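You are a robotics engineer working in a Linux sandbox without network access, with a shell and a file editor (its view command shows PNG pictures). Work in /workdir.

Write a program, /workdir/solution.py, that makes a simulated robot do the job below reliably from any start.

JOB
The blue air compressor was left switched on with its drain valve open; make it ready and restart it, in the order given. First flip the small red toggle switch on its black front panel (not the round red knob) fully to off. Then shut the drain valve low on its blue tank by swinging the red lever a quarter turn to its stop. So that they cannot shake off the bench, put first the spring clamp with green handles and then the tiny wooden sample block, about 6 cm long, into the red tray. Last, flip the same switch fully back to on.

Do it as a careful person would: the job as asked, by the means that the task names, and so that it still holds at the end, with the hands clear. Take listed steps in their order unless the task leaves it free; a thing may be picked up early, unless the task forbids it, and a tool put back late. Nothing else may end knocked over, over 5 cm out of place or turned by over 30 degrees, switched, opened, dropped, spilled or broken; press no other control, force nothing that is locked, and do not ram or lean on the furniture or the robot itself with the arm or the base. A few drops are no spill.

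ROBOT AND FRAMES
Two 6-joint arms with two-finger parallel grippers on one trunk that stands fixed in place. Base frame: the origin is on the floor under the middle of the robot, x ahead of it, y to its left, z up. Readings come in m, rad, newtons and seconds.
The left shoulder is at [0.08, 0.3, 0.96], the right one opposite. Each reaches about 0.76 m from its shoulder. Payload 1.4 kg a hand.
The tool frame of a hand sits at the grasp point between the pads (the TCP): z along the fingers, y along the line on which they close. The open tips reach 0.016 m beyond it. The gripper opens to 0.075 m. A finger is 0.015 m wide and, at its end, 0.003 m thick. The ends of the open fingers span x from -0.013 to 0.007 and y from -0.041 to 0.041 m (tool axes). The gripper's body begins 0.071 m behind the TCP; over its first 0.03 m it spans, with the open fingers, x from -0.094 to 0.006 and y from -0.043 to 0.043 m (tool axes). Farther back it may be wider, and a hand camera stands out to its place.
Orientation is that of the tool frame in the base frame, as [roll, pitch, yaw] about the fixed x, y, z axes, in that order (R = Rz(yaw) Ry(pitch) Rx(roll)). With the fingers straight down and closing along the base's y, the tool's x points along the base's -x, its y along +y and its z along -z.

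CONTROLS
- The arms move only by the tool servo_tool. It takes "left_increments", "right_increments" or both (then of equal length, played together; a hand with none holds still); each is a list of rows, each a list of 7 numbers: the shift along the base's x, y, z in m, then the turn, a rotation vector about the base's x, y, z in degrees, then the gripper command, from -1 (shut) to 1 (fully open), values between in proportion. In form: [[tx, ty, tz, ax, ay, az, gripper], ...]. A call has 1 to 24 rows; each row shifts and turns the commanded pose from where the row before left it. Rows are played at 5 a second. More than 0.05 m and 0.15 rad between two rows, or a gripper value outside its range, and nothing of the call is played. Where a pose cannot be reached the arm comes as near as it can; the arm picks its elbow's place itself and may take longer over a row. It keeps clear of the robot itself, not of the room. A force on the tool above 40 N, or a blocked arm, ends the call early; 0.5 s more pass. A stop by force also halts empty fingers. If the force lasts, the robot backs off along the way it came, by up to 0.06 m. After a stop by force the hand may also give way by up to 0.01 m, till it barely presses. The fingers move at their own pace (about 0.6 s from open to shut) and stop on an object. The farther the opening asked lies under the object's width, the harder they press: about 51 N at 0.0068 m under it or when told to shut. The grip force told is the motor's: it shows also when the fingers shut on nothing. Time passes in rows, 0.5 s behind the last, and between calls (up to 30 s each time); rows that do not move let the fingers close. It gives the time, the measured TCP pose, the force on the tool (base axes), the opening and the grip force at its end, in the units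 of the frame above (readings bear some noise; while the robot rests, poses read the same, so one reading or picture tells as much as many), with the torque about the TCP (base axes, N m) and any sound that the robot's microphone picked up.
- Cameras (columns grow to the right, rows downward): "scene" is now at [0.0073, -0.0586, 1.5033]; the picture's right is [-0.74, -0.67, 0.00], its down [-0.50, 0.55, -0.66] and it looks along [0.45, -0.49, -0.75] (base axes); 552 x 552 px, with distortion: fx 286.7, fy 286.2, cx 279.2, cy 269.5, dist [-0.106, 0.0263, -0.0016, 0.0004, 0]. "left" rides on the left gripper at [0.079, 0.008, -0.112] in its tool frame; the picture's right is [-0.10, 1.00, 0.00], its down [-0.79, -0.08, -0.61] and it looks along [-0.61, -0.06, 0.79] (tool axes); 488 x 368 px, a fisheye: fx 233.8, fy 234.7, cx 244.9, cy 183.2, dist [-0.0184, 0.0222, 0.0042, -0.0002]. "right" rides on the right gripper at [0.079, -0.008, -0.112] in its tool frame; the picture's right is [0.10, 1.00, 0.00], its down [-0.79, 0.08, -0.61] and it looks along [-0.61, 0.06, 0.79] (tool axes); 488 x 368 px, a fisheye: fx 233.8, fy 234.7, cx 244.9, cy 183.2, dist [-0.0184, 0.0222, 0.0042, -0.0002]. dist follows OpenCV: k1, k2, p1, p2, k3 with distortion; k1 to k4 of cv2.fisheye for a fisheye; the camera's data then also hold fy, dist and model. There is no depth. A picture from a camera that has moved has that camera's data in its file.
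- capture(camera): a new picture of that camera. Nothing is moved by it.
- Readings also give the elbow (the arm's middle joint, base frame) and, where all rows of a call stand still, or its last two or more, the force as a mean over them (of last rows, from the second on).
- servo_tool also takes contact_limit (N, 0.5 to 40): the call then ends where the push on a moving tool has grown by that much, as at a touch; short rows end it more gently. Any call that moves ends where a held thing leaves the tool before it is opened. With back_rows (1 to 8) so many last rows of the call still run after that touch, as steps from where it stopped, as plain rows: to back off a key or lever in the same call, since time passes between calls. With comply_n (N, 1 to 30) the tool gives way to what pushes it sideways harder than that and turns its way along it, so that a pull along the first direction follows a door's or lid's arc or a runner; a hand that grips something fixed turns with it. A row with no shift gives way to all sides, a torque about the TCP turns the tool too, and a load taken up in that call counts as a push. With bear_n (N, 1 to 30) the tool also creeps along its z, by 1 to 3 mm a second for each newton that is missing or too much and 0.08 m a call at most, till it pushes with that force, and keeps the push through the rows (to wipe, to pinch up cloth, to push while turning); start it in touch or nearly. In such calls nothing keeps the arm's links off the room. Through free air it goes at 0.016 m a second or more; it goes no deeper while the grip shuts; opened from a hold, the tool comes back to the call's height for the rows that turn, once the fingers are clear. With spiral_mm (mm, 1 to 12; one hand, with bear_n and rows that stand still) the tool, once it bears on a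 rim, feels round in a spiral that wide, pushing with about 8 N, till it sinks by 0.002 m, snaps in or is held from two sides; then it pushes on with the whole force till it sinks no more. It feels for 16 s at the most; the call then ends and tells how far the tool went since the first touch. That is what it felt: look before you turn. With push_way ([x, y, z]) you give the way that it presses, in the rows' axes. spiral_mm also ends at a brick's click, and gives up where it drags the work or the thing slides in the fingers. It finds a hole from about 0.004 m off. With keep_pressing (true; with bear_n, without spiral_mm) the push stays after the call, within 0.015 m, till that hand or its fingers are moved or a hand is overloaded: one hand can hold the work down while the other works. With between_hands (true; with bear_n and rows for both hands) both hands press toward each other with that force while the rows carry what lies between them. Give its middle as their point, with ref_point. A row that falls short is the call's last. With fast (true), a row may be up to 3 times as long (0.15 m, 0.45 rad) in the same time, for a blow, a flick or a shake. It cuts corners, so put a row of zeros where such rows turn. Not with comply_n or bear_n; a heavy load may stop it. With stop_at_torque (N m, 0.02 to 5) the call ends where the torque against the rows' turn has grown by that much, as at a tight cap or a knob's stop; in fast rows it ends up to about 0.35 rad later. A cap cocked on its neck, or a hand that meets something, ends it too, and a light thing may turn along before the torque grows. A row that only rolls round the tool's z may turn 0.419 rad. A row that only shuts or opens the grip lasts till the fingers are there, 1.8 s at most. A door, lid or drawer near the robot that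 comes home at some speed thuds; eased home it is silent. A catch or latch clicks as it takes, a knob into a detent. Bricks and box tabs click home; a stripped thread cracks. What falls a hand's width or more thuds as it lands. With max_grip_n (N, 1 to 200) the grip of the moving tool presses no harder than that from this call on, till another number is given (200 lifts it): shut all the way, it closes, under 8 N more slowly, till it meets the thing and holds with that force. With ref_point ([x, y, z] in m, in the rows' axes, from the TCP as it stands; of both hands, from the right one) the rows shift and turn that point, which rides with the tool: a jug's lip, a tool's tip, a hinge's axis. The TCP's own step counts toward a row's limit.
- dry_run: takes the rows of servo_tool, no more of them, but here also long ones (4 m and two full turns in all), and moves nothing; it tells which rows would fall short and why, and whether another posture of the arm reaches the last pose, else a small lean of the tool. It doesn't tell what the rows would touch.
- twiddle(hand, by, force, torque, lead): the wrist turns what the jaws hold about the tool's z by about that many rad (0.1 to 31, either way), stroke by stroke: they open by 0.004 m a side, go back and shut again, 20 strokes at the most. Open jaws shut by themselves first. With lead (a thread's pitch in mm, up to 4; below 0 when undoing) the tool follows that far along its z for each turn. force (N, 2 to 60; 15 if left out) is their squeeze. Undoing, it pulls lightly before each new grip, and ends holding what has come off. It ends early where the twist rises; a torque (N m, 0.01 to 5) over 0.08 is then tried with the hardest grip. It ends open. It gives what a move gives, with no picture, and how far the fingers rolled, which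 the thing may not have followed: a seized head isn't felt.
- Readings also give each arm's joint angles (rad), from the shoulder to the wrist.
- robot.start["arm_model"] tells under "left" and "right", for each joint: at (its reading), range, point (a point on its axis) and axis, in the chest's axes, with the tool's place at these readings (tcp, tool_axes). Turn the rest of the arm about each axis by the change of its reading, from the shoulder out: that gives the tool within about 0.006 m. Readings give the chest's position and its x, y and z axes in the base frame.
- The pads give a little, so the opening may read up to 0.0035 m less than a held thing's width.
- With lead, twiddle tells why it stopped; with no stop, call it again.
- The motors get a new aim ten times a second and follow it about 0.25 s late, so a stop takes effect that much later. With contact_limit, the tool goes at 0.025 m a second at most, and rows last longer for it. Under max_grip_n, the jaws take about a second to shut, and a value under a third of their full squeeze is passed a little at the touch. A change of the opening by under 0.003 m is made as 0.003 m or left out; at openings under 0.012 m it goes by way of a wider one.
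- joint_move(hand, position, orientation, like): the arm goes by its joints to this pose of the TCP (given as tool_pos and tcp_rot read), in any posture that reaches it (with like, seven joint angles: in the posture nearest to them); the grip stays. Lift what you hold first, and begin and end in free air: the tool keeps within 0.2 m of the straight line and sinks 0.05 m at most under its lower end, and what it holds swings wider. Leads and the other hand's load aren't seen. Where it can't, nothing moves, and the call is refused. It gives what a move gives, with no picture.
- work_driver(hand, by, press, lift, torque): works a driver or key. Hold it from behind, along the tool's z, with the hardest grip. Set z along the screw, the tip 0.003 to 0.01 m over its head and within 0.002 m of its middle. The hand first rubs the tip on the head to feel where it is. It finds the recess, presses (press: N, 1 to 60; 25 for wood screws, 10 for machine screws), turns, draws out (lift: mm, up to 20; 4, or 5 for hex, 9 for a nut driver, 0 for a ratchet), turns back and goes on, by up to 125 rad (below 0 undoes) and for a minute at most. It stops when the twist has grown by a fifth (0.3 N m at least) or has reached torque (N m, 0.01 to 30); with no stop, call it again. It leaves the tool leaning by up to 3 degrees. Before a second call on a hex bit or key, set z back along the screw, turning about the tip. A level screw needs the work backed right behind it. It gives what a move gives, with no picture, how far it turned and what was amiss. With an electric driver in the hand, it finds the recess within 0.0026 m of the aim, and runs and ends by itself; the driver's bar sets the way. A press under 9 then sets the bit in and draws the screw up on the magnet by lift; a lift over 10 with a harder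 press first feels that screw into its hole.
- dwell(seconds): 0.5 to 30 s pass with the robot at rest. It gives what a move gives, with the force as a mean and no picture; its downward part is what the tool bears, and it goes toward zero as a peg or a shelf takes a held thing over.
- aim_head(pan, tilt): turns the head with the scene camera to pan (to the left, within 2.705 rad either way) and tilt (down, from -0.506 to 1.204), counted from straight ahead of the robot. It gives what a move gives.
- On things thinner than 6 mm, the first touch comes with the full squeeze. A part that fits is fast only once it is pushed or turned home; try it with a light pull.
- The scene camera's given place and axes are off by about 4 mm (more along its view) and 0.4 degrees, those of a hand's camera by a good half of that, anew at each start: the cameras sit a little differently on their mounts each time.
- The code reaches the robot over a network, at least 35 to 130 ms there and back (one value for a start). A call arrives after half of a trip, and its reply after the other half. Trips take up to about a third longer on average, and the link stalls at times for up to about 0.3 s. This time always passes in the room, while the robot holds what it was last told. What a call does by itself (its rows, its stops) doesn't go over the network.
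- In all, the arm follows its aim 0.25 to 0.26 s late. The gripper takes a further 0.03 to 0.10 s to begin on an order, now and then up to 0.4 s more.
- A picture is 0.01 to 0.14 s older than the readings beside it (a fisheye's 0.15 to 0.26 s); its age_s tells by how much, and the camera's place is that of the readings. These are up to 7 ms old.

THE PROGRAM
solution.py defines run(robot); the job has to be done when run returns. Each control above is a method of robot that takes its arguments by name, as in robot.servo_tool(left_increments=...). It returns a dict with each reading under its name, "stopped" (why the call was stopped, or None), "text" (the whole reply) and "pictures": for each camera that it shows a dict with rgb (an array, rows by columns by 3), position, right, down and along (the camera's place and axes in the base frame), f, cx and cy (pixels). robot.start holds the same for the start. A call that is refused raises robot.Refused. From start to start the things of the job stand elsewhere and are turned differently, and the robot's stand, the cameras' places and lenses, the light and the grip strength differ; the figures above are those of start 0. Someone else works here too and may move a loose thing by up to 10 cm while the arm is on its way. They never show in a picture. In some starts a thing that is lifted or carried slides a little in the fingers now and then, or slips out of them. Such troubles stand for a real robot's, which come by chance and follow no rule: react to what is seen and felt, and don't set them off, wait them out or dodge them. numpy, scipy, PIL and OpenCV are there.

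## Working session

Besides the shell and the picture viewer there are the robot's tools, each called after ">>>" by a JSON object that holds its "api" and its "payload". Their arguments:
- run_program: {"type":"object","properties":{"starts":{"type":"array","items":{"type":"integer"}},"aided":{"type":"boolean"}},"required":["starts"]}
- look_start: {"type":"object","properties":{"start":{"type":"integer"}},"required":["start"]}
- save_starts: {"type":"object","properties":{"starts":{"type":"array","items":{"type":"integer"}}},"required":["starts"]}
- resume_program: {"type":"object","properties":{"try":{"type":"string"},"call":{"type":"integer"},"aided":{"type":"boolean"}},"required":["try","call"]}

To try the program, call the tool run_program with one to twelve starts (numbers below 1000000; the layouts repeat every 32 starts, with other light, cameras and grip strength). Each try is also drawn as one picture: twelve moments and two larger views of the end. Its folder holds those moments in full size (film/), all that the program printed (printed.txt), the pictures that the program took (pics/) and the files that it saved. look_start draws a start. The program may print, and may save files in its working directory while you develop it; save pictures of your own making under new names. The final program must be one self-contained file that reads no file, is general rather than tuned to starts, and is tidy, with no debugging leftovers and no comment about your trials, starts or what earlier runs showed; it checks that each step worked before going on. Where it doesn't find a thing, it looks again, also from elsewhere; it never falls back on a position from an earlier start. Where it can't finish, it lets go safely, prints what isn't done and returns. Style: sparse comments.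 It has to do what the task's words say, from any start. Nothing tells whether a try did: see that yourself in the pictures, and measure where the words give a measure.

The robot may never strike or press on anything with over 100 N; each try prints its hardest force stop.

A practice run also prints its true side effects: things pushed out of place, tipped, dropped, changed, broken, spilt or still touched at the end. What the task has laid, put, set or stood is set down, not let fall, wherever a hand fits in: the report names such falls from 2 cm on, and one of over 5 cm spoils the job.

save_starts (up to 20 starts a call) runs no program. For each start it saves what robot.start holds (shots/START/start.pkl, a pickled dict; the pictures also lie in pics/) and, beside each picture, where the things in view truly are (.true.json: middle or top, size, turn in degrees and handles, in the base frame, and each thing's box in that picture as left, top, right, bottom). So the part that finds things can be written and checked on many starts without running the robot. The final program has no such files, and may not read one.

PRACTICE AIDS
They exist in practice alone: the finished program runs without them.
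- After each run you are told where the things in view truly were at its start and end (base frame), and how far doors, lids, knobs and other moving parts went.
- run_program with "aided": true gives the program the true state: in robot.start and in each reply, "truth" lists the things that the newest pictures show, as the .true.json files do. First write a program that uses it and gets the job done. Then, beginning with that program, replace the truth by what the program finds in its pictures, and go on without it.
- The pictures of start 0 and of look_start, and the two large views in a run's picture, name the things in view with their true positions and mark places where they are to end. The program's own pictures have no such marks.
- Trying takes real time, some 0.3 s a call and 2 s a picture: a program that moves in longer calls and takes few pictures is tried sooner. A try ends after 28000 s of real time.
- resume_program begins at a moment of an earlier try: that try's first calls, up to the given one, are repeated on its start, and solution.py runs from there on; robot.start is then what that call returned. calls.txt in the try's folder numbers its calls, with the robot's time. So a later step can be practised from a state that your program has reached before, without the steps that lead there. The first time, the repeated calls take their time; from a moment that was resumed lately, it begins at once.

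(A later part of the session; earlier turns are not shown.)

```bash
cd /workdir; wc -l dev/parts/*; cat dev/parts/00_head* dev/parts/10_kin* dev/parts/20_shapes*
```

```text
   15 dev/parts/00_head.py
   75 dev/parts/10_kin.py
   94 dev/parts/20_shapes.py
  309 dev/parts/30_vision.py
   67 dev/parts/40_room.py
  214 dev/parts/50_arm.py
  208 dev/parts/60_world.py
  140 dev/parts/70_controls.py
  281 dev/parts/80_carry.py
   27 dev/parts/90_run.py
 1430 total
"""Switch the compressor off, shut its drain valve, clear clamp and block into the tray, switch it on."""
import copy
import itertools
from typing import NamedTuple

import cv2
import numpy as np
from scipy.optimize import least_squares
from scipy.spatial.transform import Rotation

UP = np.array([0.0, 0.0, 1.0])
DEG = np.pi / 180
BENCH = 0.88


def rot(axis, angle):
    """Rotation matrices about a base axis (0, 1, 2) for an array of angles."""
    angle = np.asarray(angle, float)
    c, s = np.cos(angle), np.sin(angle)
    i, j = (axis + 1) % 3, (axis + 2) % 3
    R = np.zeros(angle.shape + (3, 3))
    R[..., axis, axis] = 1
    R[..., i, i], R[..., i, j], R[..., j, i], R[..., j, j] = c, -s, s, c
    return R


def apply(R, v):
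    return np.einsum('...ij,...j->...i', R, v)


def wrap(a, period=2 * np.pi):
    return (a + period / 2) % period - period / 2


LEVEL = rot(1, np.pi / 2)


def tool_rot(yaw, pitch, roll=0.0):
    """Fingers along `yaw`, `pitch` below the horizon; at roll 0 the camera is under them."""
    return rot(2, yaw) @ rot(1, pitch) @ LEVEL @ rot(2, roll)


class Chain:
    """Closed-form kinematics. Angles: pan, shoulder, elbow, wrist pitch, wrist yaw, roll."""

    def __init__(self, model, chest):
        moving = [i for i, (lo, hi) in enumerate(model['range']) if hi > lo]
        point = np.array(model['point'])[moving] + chest
        axis = np.array(model['axis'])[moving]
        tcp, R = np.array(model['tcp']) + chest, np.array(model['tool_axes']).T
        wrist = point[5] + axis[5] * ((point[4] - point[5]) @ axis[5])
        self.base = np.r_[point[0, :2], point[1, 2]]
        self.links = np.linalg.norm(np.diff([self.base, *point[1:4], wrist], axis=0), axis=1)
        self.offset = R.T @ (tcp - wrist)
        q = self.ik(tcp, R)[0]
        side = rot(2, q[0])[:, 1]
        own = [UP, side, side, side, (rot(2, q[0]) @ rot(1, q[1:4].sum()))[:, 0], R[:, 2]]
        sign = np.sign((axis * own).sum(1))
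        span = np.array(model['range'])[moving] - np.array(model['at'])[moving][:, None]
        self.low, self.high = np.sort(q[:, None] + sign[:, None] * span, axis=1).T
        self.low[2] = 0.0

    def ik(self, p, R):
        """Joint angles, and how far the pose lies beyond the stretched arm."""
        a1, a2, a3, a4 = self.links
        w = p - apply(R, self.offset) - self.base
        pan = np.arctan2(w[..., 1], w[..., 0])
        M = rot(2, -pan) @ R
        lean = np.arctan2(M[..., 0, 2], M[..., 2, 2]) % (2 * np.pi)
        yaw = -np.arcsin(np.clip(M[..., 1, 2], -1, 1))
        roll = np.arctan2(M[..., 1, 0], M[..., 1, 1])
        r = np.hypot(w[..., 0], w[..., 1]) - a1 - a4 * np.sin(lean)
        h = w[..., 2] - a4 * np.cos(lean)
        d = np.hypot(r, h)
        elbow = np.arccos(np.clip((d * d - a2 * a2 - a3 * a3) / (2 * a2 * a3), -1, 1))
        shoulder = np.arctan2(r, h) - np.arctan2(a3 * np.sin(elbow), a2 + a3 * np.cos(elbow))
        return np.stack([pan, shoulder, elbow, lean - shoulder - elbow, yaw, roll], -1), d - a2 - a3

    def joints(self, q):
        """Places of shoulder, elbow and the two wrist joints."""
        lean = np.cumsum(q[..., 1:4], -1)
        r = self.links[0] + np.cumsum(self.links[1:] * np.sin(lean), -1)
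        h = np.cumsum(self.links[1:] * np.cos(lean), -1)
        r = np.concatenate([np.full_like(r[..., :1], self.links[0]), r], -1)
        h = np.concatenate([np.zeros_like(h[..., :1]), h], -1)
        return self.base + np.stack([r * np.cos(q[..., :1]), r * np.sin(q[..., :1]), h], -1)

    def fk(self, q):
        R = rot(2, q[..., 0]) @ rot(1, q[..., 1:4].sum(-1)) @ rot(0, q[..., 4]) @ rot(2, q[..., 5])
        return self.joints(q)[..., 3, :] + apply(R, self.offset), R


# Shapes: lists of (colour channel, corners of a convex part), nearest part first. Heights count from the bench top.

def box(x, y, z):
    return np.array(list(itertools.product(x, y, z)), float)


def prism(outline, heights):
    return np.array([(x, y, z) for x, y in outline for z in heights], float)


def ring(x, y, z, radius, n=20):
    t = np.arange(n) * 2 * np.pi / n
    return np.stack([np.full(n, x), y + radius * np.cos(t), z + radius * np.sin(t)], -1)


def rounded(hx, hy, radius):
    return [(sx * (hx - radius + radius * np.cos(t)), sy * (hy - radius + radius * np.sin(t)))
            for sx in (-1, 1) for sy in (-1, 1) for t in np.linspace(0, np.pi / 2, 4)]


def placed(points, pose):
    return points @ rot(2, pose[2]).T + [pose[0], pose[1], BENCH]


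def shifted(p, R, old, new):
    """A hand pose that keeps its place to a thing which goes from one pose to another."""
    turn = rot(2, new[2] - old[2])
    return apply(turn, p - [*old[:2], 0]) + [*new[:2], 0], turn @ R


# The compressor's frame lies under the middle of its panel, x into it. The switch's angle counts upward,
# the lever's from shut (pointing right) to open (upright).
SWITCH_PIVOT = np.array([0.0, -0.09, 0.178])
VALVE_PIVOT = np.array([-0.008, -0.06, 0.052])
SWITCH_THROW = 24 * DEG
PADDLE = box((-0.025, -0.0035), (-0.0068, 0.0068), (-0.0035, 0.0035))
LEVER = box((-0.0039, 0.0039), (-0.0432, 0.0048), (-0.0062, 0.0062))
KNOB = np.vstack([ring(0, 0, 0.178, 0.019), ring(-0.006, 0, 0.178, 0.019),
                  box((-0.02, 0), (-0.002, 0.002), (-0.0187, 0.0187)) @ rot(0, 45 * DEG).T + [0, 0, 0.178]])
GAUGES = [ring(-0.0112, y, 0.2402, 0.0203) for y in (-0.06, 0.06)]
HOUSING = np.array([(x, y, z + 0.2225) for x in (0.006, 0.144) for y, z in rounded(0.123, 0.0605, 0.01)])
TANK_X, TANK_Z, TANK_R, TANK_HALF, TANK_CAP = 0.079, 0.091, 0.0606, 0.1187, 0.0525
TANK = np.array([(TANK_X + TANK_R * np.cos(b) * np.cos(a), side * (TANK_HALF + TANK_CAP * np.sin(b)),
                  TANK_Z + TANK_R * np.cos(b) * np.sin(a))
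                 for side in (-1, 1) for b in np.linspace(0, 1.45, 7) for a in np.arange(32) * np.pi / 16])


def compressor_shape(switch, lever):
    return [('red', PADDLE @ rot(1, switch).T + SWITCH_PIVOT), ('red', LEVER @ rot(0, -lever).T + VALVE_PIVOT),
            ('red', KNOB), ('bright', GAUGES[0]), ('bright', GAUGES[1]), (None, HOUSING), ('blue', TANK)]


class Thing(NamedTuple):
    name: str
    shape: list
    known_by: int  # how many of its parts have edges that can be relied on
    period: float  # the turn after which it looks the same
    pixel: float  # how finely it is searched for
    grips: tuple = ()  # (place along its x, heading of the jaws, width)


TRAY_HALF, TRAY_FLOOR_HALF, TRAY_TOP, TRAY_FLOOR = (0.1244, 0.0893), (0.1188, 0.084), 0.0605, 0.004
TRAY = Thing('tray', [('rosy', np.vstack([prism(rounded(*TRAY_HALF, 0.016), (TRAY_TOP - 0.004, TRAY_TOP)),
                                          prism(rounded(*TRAY_FLOOR_HALF, 0.012), (0.0015,))]))], 1, np.pi, 0.006)
TIMBER = Thing('timber', [('brown', box((-0.08, 0.08), (-0.019, 0.019), (0, 0.089)))], 1, np.pi, 0.005)

# The clamp's frame lies at its pivot, x toward the jaws. It is taken by the head, where a squeeze cannot open it.
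HEAD = prism([(x, s * y) for x, y in ((-0.001, 0.019), (0.037, 0.022), (0.062, 0.008)) for s in (-1, 1)], (0.001, 0.019))
HANDLE = prism([(0, 0.010), (0, 0.020), (-0.086, 0.035), (-0.085, 0.043)], (0.002, 0.018))
CLAMP = Thing('clamp', [('dark', HEAD), ('green', HANDLE), ('green', HANDLE * [1, -1, 1])], 3, 2 * np.pi, 0.004,
              ((0.013, 0.0, 0.041),))


def block(length, width, height):
    top = box((-length / 2, length / 2), (-width / 2, width / 2), (height,))
    return Thing('block', [('pale', top), ('shade', np.vstack([top, top * [1, 1, 0]]))], 1, np.pi, 0.003,
                 ((0.0, 0.0, width), (0.0, np.pi / 2, length)))


# After a fall the block may lie on its edge or stand on its end.
FORMS = {'clamp': [CLAMP], 'block': [block(0.059, 0.0295, 0.0175), block(0.059, 0.0175, 0.0295), block(0.0295, 0.0175, 0.059)]}

TIP = np.array([0.0, 0.0, 0.016])


def hand_parts(opening):
    """Convex parts of a hand in its tool frame: two fingers, body, motor, camera, camera bracket."""
    stations = ((0.016, -0.010, 0.003), (-0.005, -0.022, 0.006), (-0.055, -0.08, 0.022), (-0.085, -0.08, 0.022))
    finger = np.vstack([box((back, 0.007), (opening / 2, opening / 2 + thick), (z,)) for z, back, thick in stations])
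    return [finger, finger * [1, -1, 1], box((-0.094, 0.006), (-0.045, 0.045), (-0.1, -0.071)),
            box((-0.072, -0.016), (-0.028, 0.028), (-0.18, -0.1)), box((0.074, 0.102), (-0.018, 0.018), (-0.138, -0.11)),
            box((-0.016, 0.074), (-0.008, 0.008), (-0.13, -0.12))]
```

```bash
cd /workdir; cat dev/parts/30_vision* dev/parts/40_room*
```

```text
# Vision: shapes are laid over a picture and moved until their outlines sit on colour edges.

class View:
    """A picture with its camera. `hidden` marks the pixels that cannot show the bench."""

    def __init__(self, picture):
        self.rgb = picture['rgb']
        self.p = np.array(picture['position'], float)
        self.R = Rotation.from_matrix(np.array([picture[k] for k in ('right', 'down', 'along')]).T).as_matrix()
        self.f, self.c = np.array([picture['f'], picture['fy']]), np.array([picture['cx'], picture['cy']])
        self.k, self.fisheye = np.array(picture['dist'], float), picture['model'] == 'fisheye'
        self.hidden = np.zeros(self.rgb.shape[:2], np.uint8)
        self.maps = colour_maps(self.rgb)
        if self.fisheye:
            v, u = np.indices(self.hidden.shape)
            radius = np.hypot(u - self.c[0], v - self.c[1]).astype(int)
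            lit = np.bincount(radius.ravel(), self.rgb.max(2).ravel()) / np.maximum(np.bincount(radius.ravel()), 1)
            self.hidden[radius > np.nonzero(lit > 25)[0].max(initial=0) - 10] = 1

    def project(self, points):
        Q, k = (points - self.p) @ self.R, self.k
        if self.fisheye:
            r = np.hypot(Q[..., 0], Q[..., 1]) + 1e-12
            t = np.minimum(np.arctan2(r, Q[..., 2]), 1.7)
            return Q[..., :2] * (t * np.polyval([*k[::-1], 1], t * t) / r)[..., None] * self.f + self.c
        x, y = np.moveaxis(Q[..., :2] / np.maximum(Q[..., 2:], 1e-3), -1, 0)
        r2 = np.minimum(x * x + y * y, 4.0)
        g = 1 + r2 * (k[0] + r2 * (k[1] + r2 * k[4]))
        return np.stack([x * g + 2 * k[2] * x * y + k[3] * (r2 + 2 * x * x),
                         y * g + k[2] * (r2 + 2 * y * y) + 2 * k[3] * x * y], -1) * self.f + self.c

    def moved(self, p, R):
        view = copy.copy(self)
        view.p, view.R = p, R
        return view

    def cover(self, mask, points, margin):
        uv = np.clip(self.project(points), -3000, 3000).astype(np.int32)
        hull = cv2.convexHull(uv)
        cv2.fillConvexPoly(mask, hull, 1)
        cv2.polylines(mask, [hull], True, 1, 2 * margin + 1)

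    def without(self, parts, margin):
        """The same view with these convex parts hidden."""
        view = copy.copy(self)
        view.hidden = self.hidden.copy()
        for corners in parts:
            view.cover(view.hidden, corners, margin)
        return view

    def onto_level(self, points, z):
        ray = points - self.p
        return (self.p + ray * ((z - self.p[2]) / np.minimum(ray[..., 2], -1e-6))[..., None])[..., :2]


def colour_maps(rgb):
    """Channels scaled so that a step of 1 is a clear edge of the thing they are named for."""
    r, g, b = np.moveaxis(cv2.GaussianBlur(rgb.astype(np.float32), (0, 0), 0.7), -1, 0)
    total = r + g + b + 30
    light = np.log(total)
    return {'red': np.clip(np.minimum(r - 2 * g + b, r - b) / total, 0, None) / 0.11,
            'rosy': np.clip((r - g) / (np.ptp([r, g, b], axis=0) + 40), 0, None) / 0.22,
            'green': np.clip(np.minimum(g - r, g - b) / total + 0.06, 0, None) / 0.06,
            'blue': np.clip(np.minimum(b - r, 2 * (g - r)) / total + 0.04, 0, None) / 0.12,
            'bright': light / 0.5, 'shade': -light / 0.2, 'dark': -np.log(r + 15) / 0.25,
            'pale': np.log((b + 10) / (r + 10) ** 0.7) / 0.1, 'glare': (b > 240).astype(np.float32),
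            'brown': np.log((r + 10) / (g + 10)) / 0.05}


def sample(image, uv, outside=0.0):
    flat = uv.reshape(-1, uv.shape[-2], 2).astype(np.float32)
    return cv2.remap(image, flat[..., 0], flat[..., 1], cv2.INTER_LINEAR, borderValue=outside).reshape(uv.shape[:-1])


def inside(polygon, points):
    edge = np.roll(polygon, -1, 0) - polygon
    rel = points[:, None] - polygon
    return (edge[:, 0] * rel[..., 1] - edge[:, 1] * rel[..., 0] > 0).all(1)


class Outline:
    """Points along the silhouettes of a shape's parts, each a mix of two corners."""

    def __init__(self, view, shape, step):
        corners = np.vstack([c for _, c in shape])
        axis = corners.mean(0) - view.p
        axis /= np.linalg.norm(axis)
        across = np.cross(axis, view.R[:, 1])
        across /= -np.linalg.norm(across)
        ray = corners - view.p
        flat = ray @ np.stack([across, np.cross(axis, across)], -1) / np.maximum(ray @ axis, 1e-3)[:, None]
        uv = view.project(corners)
        pieces, fronts, first = [], [], 0
        for part, (channel, own) in enumerate(shape):
            a = first + cv2.convexHull(flat[first:first + len(own)].astype(np.float32), returnPoints=False)[:, 0]
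            b, first = np.roll(a, -1), first + len(own)
            ends = np.r_[0, np.cumsum(np.linalg.norm(uv[a] - uv[b], axis=1) + 1e-6)]
            n = int(np.clip(ends[-1] / step, 12, 120))
            at = (np.arange(n) + 0.5) * ends[-1] / n
            k = np.searchsorted(ends, at) - 1
            t = (at - ends[k]) / np.diff(ends)[k]
            points = corners[a[k]] + t[:, None] * (corners[b[k]] - corners[a[k]]) - view.p
            points = points @ np.stack([across, np.cross(axis, across)], -1) / np.maximum(points @ axis, 1e-3)[:, None]
            points += 0.02 * (points - flat[a].mean(0)) * (1 if channel != 'shade' else -1)
            keep = np.full(n, channel is not None)
            for front in fronts:
                keep &= ~inside(front, points)
            fronts.append(flat[a])
            pieces.append((np.full(n, part)[keep], a[k][keep], b[k][keep], t[keep]))
        self.part, self.a, self.b, self.t = map(np.concatenate, zip(*pieces))
        self.channels = [channel for channel, _ in shape]

    def points(self, shape, ahead=0.0):
        corners = np.vstack([c for _, c in shape])
        return corners[self.a] + (self.t + ahead)[:, None] * (corners[self.b] - corners[self.a])

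    def drawn(self, shape, project):
        """Places and outward normals."""
        uv = project(self.points(shape))
        d = project(self.points(shape, 0.01)) - uv
        return uv, np.stack([d[:, 1], -d[:, 0]], -1) / (np.linalg.norm(d, axis=1, keepdims=True) + 1e-12)

    def read(self, maps, uv):
        """Each point's own channel at uv (points, n, 2)."""
        values = np.zeros(uv.shape[:-1], np.float32)
        for part in np.unique(self.part):
            values[self.part == part] = sample(maps[self.channels[part]], uv[self.part == part])
        return values

    def contrast(self, maps, hidden, uv, normal, gap):
        """How clear the edge is (-1 to 1) and whether it is in sight, at uv (points, n, 2)."""
        inner, outer = uv - gap * normal[:, None], uv + gap * normal[:, None]
        seen = sample(hidden.astype(np.float32), uv, 1.0) < 0.01
        return np.clip(self.read(maps, inner) - self.read(maps, outer), -1, 1) * seen, seen


def at_pose(shape, pose):
    return [(channel, placed(corners, pose)) for channel, corners in shape]


def blurred(maps, shape, sigma):
    return {c: cv2.GaussianBlur(maps[c], (0, 0), sigma) for c, _ in shape if c}


def grid(reach, step):
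    line = np.arange(-int(reach / step), int(reach / step) + 1) * step
    return np.stack(np.meshgrid(line, line), -1).reshape(-1, 2).astype(float)


def match(view, shape):
    """Per part: the mean clearness of its outline in sight, and the share of the outline that is in sight."""
    outline = Outline(view, shape, 3)
    uv, normal = outline.drawn(shape, view.project)
    value, seen = outline.contrast(view.maps, view.hidden, uv[:, None], normal, 2.0)
    total, count, sight = (np.bincount(outline.part, w, len(shape)) for w in (value[:, 0], None, seen[:, 0]))
    return total / np.maximum(sight, 1), sight / np.maximum(count, 1)


def likeness(view, shape, least_sight, in_glare=0.0):
    """How well a shape fits all round: half its outline's mean clearness, half that of the worst stretch."""
    outline = Outline(view, shape, 1.5)
    uv, normal = outline.drawn(shape, view.project)
    slack = 0.0012 * view.f[0] / np.linalg.norm(shape[0][1].mean(0) - view.p)
    probes = uv[:, None] + np.linspace(-slack, slack, 5)[:, None] * normal[:, None]
    value, seen = outline.contrast(view.maps, view.hidden, probes, normal, 2.0)
    seen = seen.all(1)
    if seen.mean() < least_sight:
        return 0.0
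    value = np.where(sample(view.maps['glare'], uv - 2 * normal) > 0.5, np.maximum(value.max(1), in_glare), value.max(1))[seen]
    window = np.ones(len(value) * len(shape) // 7 + 1)
    return (value.mean() + np.convolve(np.tile(value, 2), window / len(window), 'valid').min()) / 2


def refine(model, x, mean, sigma, reaches=(7, 5, 3, 2)):
    """Fits x to the edges nearby; model(x) gives (view, shape), and x has a prior (mean, sigma)."""
    x, mean, sigma = (np.array(v, float) for v in (x, mean, sigma))
    for reach in reaches:
        view, shape = model(x)
        outline = Outline(view, shape, 3)
        uv, normal = outline.drawn(shape, view.project)
        along = np.arange(-reach, reach + 0.1, 0.5)
        probes = uv[:, None] + along[:, None] * normal[:, None]
        drop = outline.read(view.maps, probes - normal[:, None]) - outline.read(view.maps, probes + normal[:, None])
        best = np.clip((drop * np.exp(-0.5 * (along / reach) ** 2)).argmax(1), 1, len(along) - 2)
        before, peak, after = (drop[np.arange(len(uv)), best + i] for i in (-1, 0, 1))
        offset = along[best] + np.clip(0.25 * (before - after) / np.minimum(before - 2 * peak + after, -1e-6), -0.5, 0.5)
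        weight = np.clip(peak / 0.5 - 0.3, 0, 1) * (sample(view.hidden.astype(np.float32), probes, 1.0).max(1) < 0.01)
        J = np.zeros((len(uv), len(x)))
        for i, nudge in enumerate(np.eye(len(x)) * 1e-4):
            moved_view, moved = model(x + nudge)
            J[:, i] = ((moved_view.project(outline.points(moved)) - uv) * normal).sum(1) / 1e-4
        step = np.zeros(len(x))
        for scale in (reach, reach / 2, reach / 3, reach / 3):
            w = weight * 0.2 / (1 + ((offset - J @ step) / scale) ** 2) ** 2
            step = np.linalg.solve(J.T @ (w[:, None] * J) + np.diag(sigma ** -2), J.T @ (w * offset) + (mean - x) / sigma ** 2)
        x = x + step
    return x


def search(view, shape, centre, reach, yaws, cell=0.09, pixel=0.003, keep=3):
    """Likely poses (x, y, yaw) of a shape on the bench within `reach` of `centre`, best first."""
    corners = np.vstack([c for _, c in shape])
    level = BENCH + corners[:, 2].mean()
    n = int((reach + cell + 2 * np.abs(corners[:, :2]).max()) / pixel)
    floor = grid(n, 1) * pixel + centre
    source = view.project(np.c_[floor, np.full(len(floor), level)]).reshape(2 * n + 1, -1, 2)
    maps = blurred({c: sample(view.maps[c], source) for c, _ in shape if c}, shape, 0.8)
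    hidden = sample(view.hidden.astype(np.float32), source, 1.0)
    tiles = 2 * int(np.ceil(reach / (2 * cell) - 0.5)) + 1
    shifts, found = grid(reach / tiles / pixel + 0.5, 1), []
    for middle in centre + grid(tiles // 2, 1) * 2 * reach / tiles:
        for yaw in yaws:
            posed = at_pose(shape, (*middle, yaw))
            outline = Outline(view, posed, 0.008 * view.f[0] / np.linalg.norm(np.r_[middle, level] - view.p))
            uv, normal = outline.drawn(posed, lambda P: (view.onto_level(P, level) - centre) / pixel + n)
            value, seen = outline.contrast(maps, hidden, uv[:, None] + shifts, -normal, 1.3)
            score = value.sum(0) / np.maximum(seen.sum(0), 0.8 * len(uv))
            found.append((score.max(), (*(middle + shifts[score.argmax()] * pixel), yaw)))
    poses = []
    for _, pose in sorted(found, reverse=True):
        if len(poses) < keep and all(np.hypot(pose[0] - p[0], pose[1] - p[1]) > 0.02 or
                                     abs(wrap(pose[2] - p[2])) > 0.6 for p in poses):
            poses.append(np.array(pose))
    return poses


def align(views, error, doubt, shape):
    """The joint error with which a shape of known place roughly covers its image; views(error) gives the View."""
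    view, shifts, best = views(error), grid(54, 3), (-np.inf,)
    maps = blurred(view.maps, shape, 2.0)
    for roll, ahead in itertools.product((-4 * DEG, 0, 4 * DEG), (-0.015, 0, 0.015)):
        trial = view.moved(view.p + ahead * view.R[:, 2], view.R @ rot(2, roll))
        outline = Outline(trial, shape, 5)
        uv, normal = outline.drawn(shape, trial.project)
        value = outline.contrast(maps, view.hidden, uv[:, None] + shifts, normal, 3.0)[0]
        k = value.mean(0).argmax()
        if value[:, k].mean() > best[0]:
            clear = value[:, k] > 0.3
            best = value[:, k].mean(), outline.points(shape)[clear], uv[clear] + shifts[k]
    _, points, uv = best
    return least_squares(lambda x: np.r_[0.1 * (views(x).project(points) - uv).ravel(), (x - error) / doubt],
                         error, x_scale=0.01).x


def redness(view, shape, part):
    """Sum over a part's image of how far it is red rather than not."""
    mask = np.zeros_like(view.hidden)
    view.cover(mask, shape[part][1], 0)
    return (np.minimum(view.maps['red'][(mask > 0) & (view.hidden == 0)], 1) - 0.5).sum()


def woody(view, corners, brightness):
    """Whether what these corners enclose is mostly of the colour of wood, and so bright against the picture."""
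    mask = np.zeros_like(view.hidden)
    view.cover(mask, (3 * corners + corners.mean(0)) / 4, 0)
    face = (mask > 0) & (view.hidden == 0)
    r, g, b = view.rgb[face].T.astype(float)
    bright = r + g + b > brightness * np.percentile(view.rgb[::4, ::4].sum(2)[view.hidden[::4, ::4] == 0], 75)
    return (bright & (r > 0.92 * np.maximum(g, b)) & (view.maps['red'][face] < 0.5)).sum() > 0.7 * face.sum() + 4


def rating(view, thing, pose, floor=0.0):
    shape = [(channel, corners + floor * UP) for channel, corners in at_pose(thing.shape, pose)]
    if thing.name != 'block':
        return likeness(view, shape, 0.25 if thing is TRAY and view.fisheye else 0.55)
    (_, top), (_, body) = shape
    if not (woody(view, top, 0.6) and woody(view, body, 0.2)):
        return 0.0
    # Where glare drowns the edges of the top, the shaded sides have to tell.
    return likeness(view, shape[:1], 0.55, 0.8 * match(view, shape)[0][1])


def candidates(view, thing, centre, reach, cell):
    yaws = np.arange(0, thing.period, 10 * DEG)
    return [pose for n in sorted({thing.known_by, len(thing.shape)})
            for pose in search(view, thing.shape[:n], centre, reach, yaws, cell, thing.pixel, 8 if reach > 0.2 else 5)]


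def fitted(view, shape, pose):
    return refine(lambda x: (view, at_pose(shape, x)), pose, pose, (0.05, 0.05, 0.5), (4, 3, 2, 2))


def bench_edge(view, pose):
    """Where the bench ends in front of the compressor, in its frame: at the first long step from light to dark."""
    ahead = np.arange(-0.25, -0.7, -0.004)
    uv = view.project(placed(box(ahead, np.arange(-0.45, 0.45, 0.01), (0,)), pose)).reshape(len(ahead), -1, 2)
    light, seen = sample(view.maps['bright'], uv), sample(view.hidden.astype(np.float32), uv, 1.0) < 0.01
    seen = seen[:-3] & seen[3:]
    drop = (np.clip(light[:-3] - light[3:], -0.25, 0.25) * seen).sum(1) / np.maximum(seen.sum(1), 20)
    return min(ahead[:-3][drop > 0.16][:1], default=-0.7) - 0.015


def find_compressor(view, shape):
    """Its pose, looked for around the bluest spots of the picture, or None."""
    floor = grid(1.2, 0.02)
    blue = cv2.GaussianBlur(np.minimum(view.maps['blue'], 1) * (view.hidden == 0), (0, 0), 5)
    blue = sample(blue, view.project(np.c_[floor, np.full(len(floor), BENCH + TANK_Z)]))
    for _ in range(4):
        seed = floor[blue.argmax()]
        blue[np.linalg.norm(floor - seed, axis=1) < 0.2] = 0
        yaws = np.arctan2(seed[1], seed[0]) + np.arange(-56, 57, 8) * DEG
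        poses = search(view, shape, seed * (1 - 0.08 / max(np.hypot(*seed), 0.1)), 0.13, yaws, 0.05, 0.005, 3)
        for pose in (fitted(view, shape, pose) for pose in poses):
            clear, sight = match(view, at_pose(shape, pose))
            if clear @ sight > 4:
                return pose
    return None


# Clearance: a hand is a cloud of points, a thing on the bench a few boxes (x, y, z ranges in its own frame).

PADDLE_BOX = ((-0.025, 0.0), (-0.097, -0.083), (0.164, 0.192))
LEVER_BOX = ((-0.012, 0.03), (-0.105, -0.05), (0.04, 0.096))
BOXES = {
    'compressor': [((0.0, 0.15), (-0.125, 0.125), (0.16, 0.37)), ((-0.012, 0.0), (-0.082, 0.082), (0.22, 0.262)),
                   ((-0.022, 0.0), (-0.02, 0.02), (0.158, 0.198)), ((-0.03, 0.0), (0.08, 0.12), (0.15, 0.2)),
                   ((0.019, 0.14), (-0.172, 0.172), (0.0, 0.16)), ((0.006, 0.15), (-0.132, -0.104), (0.0, 0.028)),
                   PADDLE_BOX, LEVER_BOX],
    'tray': [((-0.124, 0.124), sorted((s * 0.081, s * 0.089)), (0.0, TRAY_TOP)) for s in (-1, 1)] +
            [(sorted((s * 0.115, s * 0.124)), (-0.089, 0.089), (0.0, TRAY_TOP)) for s in (-1, 1)],
    'timber': [((-0.08, 0.08), (-0.019, 0.019), (0.0, 0.089))],
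    'clamp': [((-0.02, 0.062), (-0.024, 0.024), (0.0, 0.02)), ((-0.055, -0.02), (-0.034, 0.034), (0.0, 0.02)),
              ((-0.087, -0.055), (-0.044, 0.044), (0.0, 0.02))],
    'block': [((-0.03, 0.03), (-0.015, 0.015), (0.0, 0.019))]}
# Unknown things are taken to be low where the work is done, and tall to either side of it.
CLUTTER = 0.06
BOXES['compressor'] += [((-0.6, 0.2), sorted((s * 0.43, s * 1.2)), (0.0, 0.16)) for s in (-1, 1)]
LINK_RADIUS = 0.05
HOVER = 0.1


def lattice(corners, step=0.025):
    """Points over the faces of the box around these corners."""
    low, high = corners.min(0), corners.max(0)
    points = box(*(np.linspace(a, b, int((b - a) / step) + 2) for a, b in zip(low, high)))
    return points[(np.isclose(points, low) | np.isclose(points, high)).any(1)]


def hand_points(opening):
    """The points of the fingers, and those of the rest of the hand."""
    finger, _, *rest = hand_parts(opening)
    stations = finger.reshape(4, 4, 3)
    rings = np.vstack([np.linspace(a, b, 4, endpoint=False) for a, b in zip(stations[:2], stations[1:])])
    finger = np.vstack([rings.reshape(-1, 3), (rings[:, 1] + rings[:, 3]) / 2])
    return np.vstack([finger, finger * [1, -1, 1]]), np.vstack([lattice(part) for part in rest])


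def box_distances(points, name, pose, without=()):
    """For each box of a thing: its ranges, and how far the points lie outside it."""
    x, y, z = np.moveaxis(((points - [*pose[:2], BENCH]) @ rot(2, pose[2])).astype(np.float32), -1, 0)
    for ranges in BOXES[name]:
        if ranges not in without:
            dx, dy, dz = (np.maximum(low - v, v - high) for v, (low, high) in zip((x, y, z), ranges))
            outside = np.sqrt(np.maximum(dx, 0) ** 2 + np.maximum(dy, 0) ** 2 + np.maximum(dz, 0) ** 2)
            yield ranges, outside + np.minimum(np.maximum(np.maximum(dx, dy), dz), 0)


def distance(points, poses, without=()):
    """From each point to the nearest box of the things at these poses."""
    nearest = np.full(points.shape[:-1], 1.0, np.float32)
    for name, pose in poses.items():
        if name not in without:
            for _, outside in box_distances(points, name, pose, without):
                nearest = np.minimum(nearest, outside)
    return nearest


def carried(points, p, R):
    return p[..., None, :] + points @ np.swapaxes(R, -1, -2)


def short(value, wanted):
    """By what share a value falls short of what is wanted, squared."""
    return np.maximum(1 - value / wanted, 0) ** 2
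```

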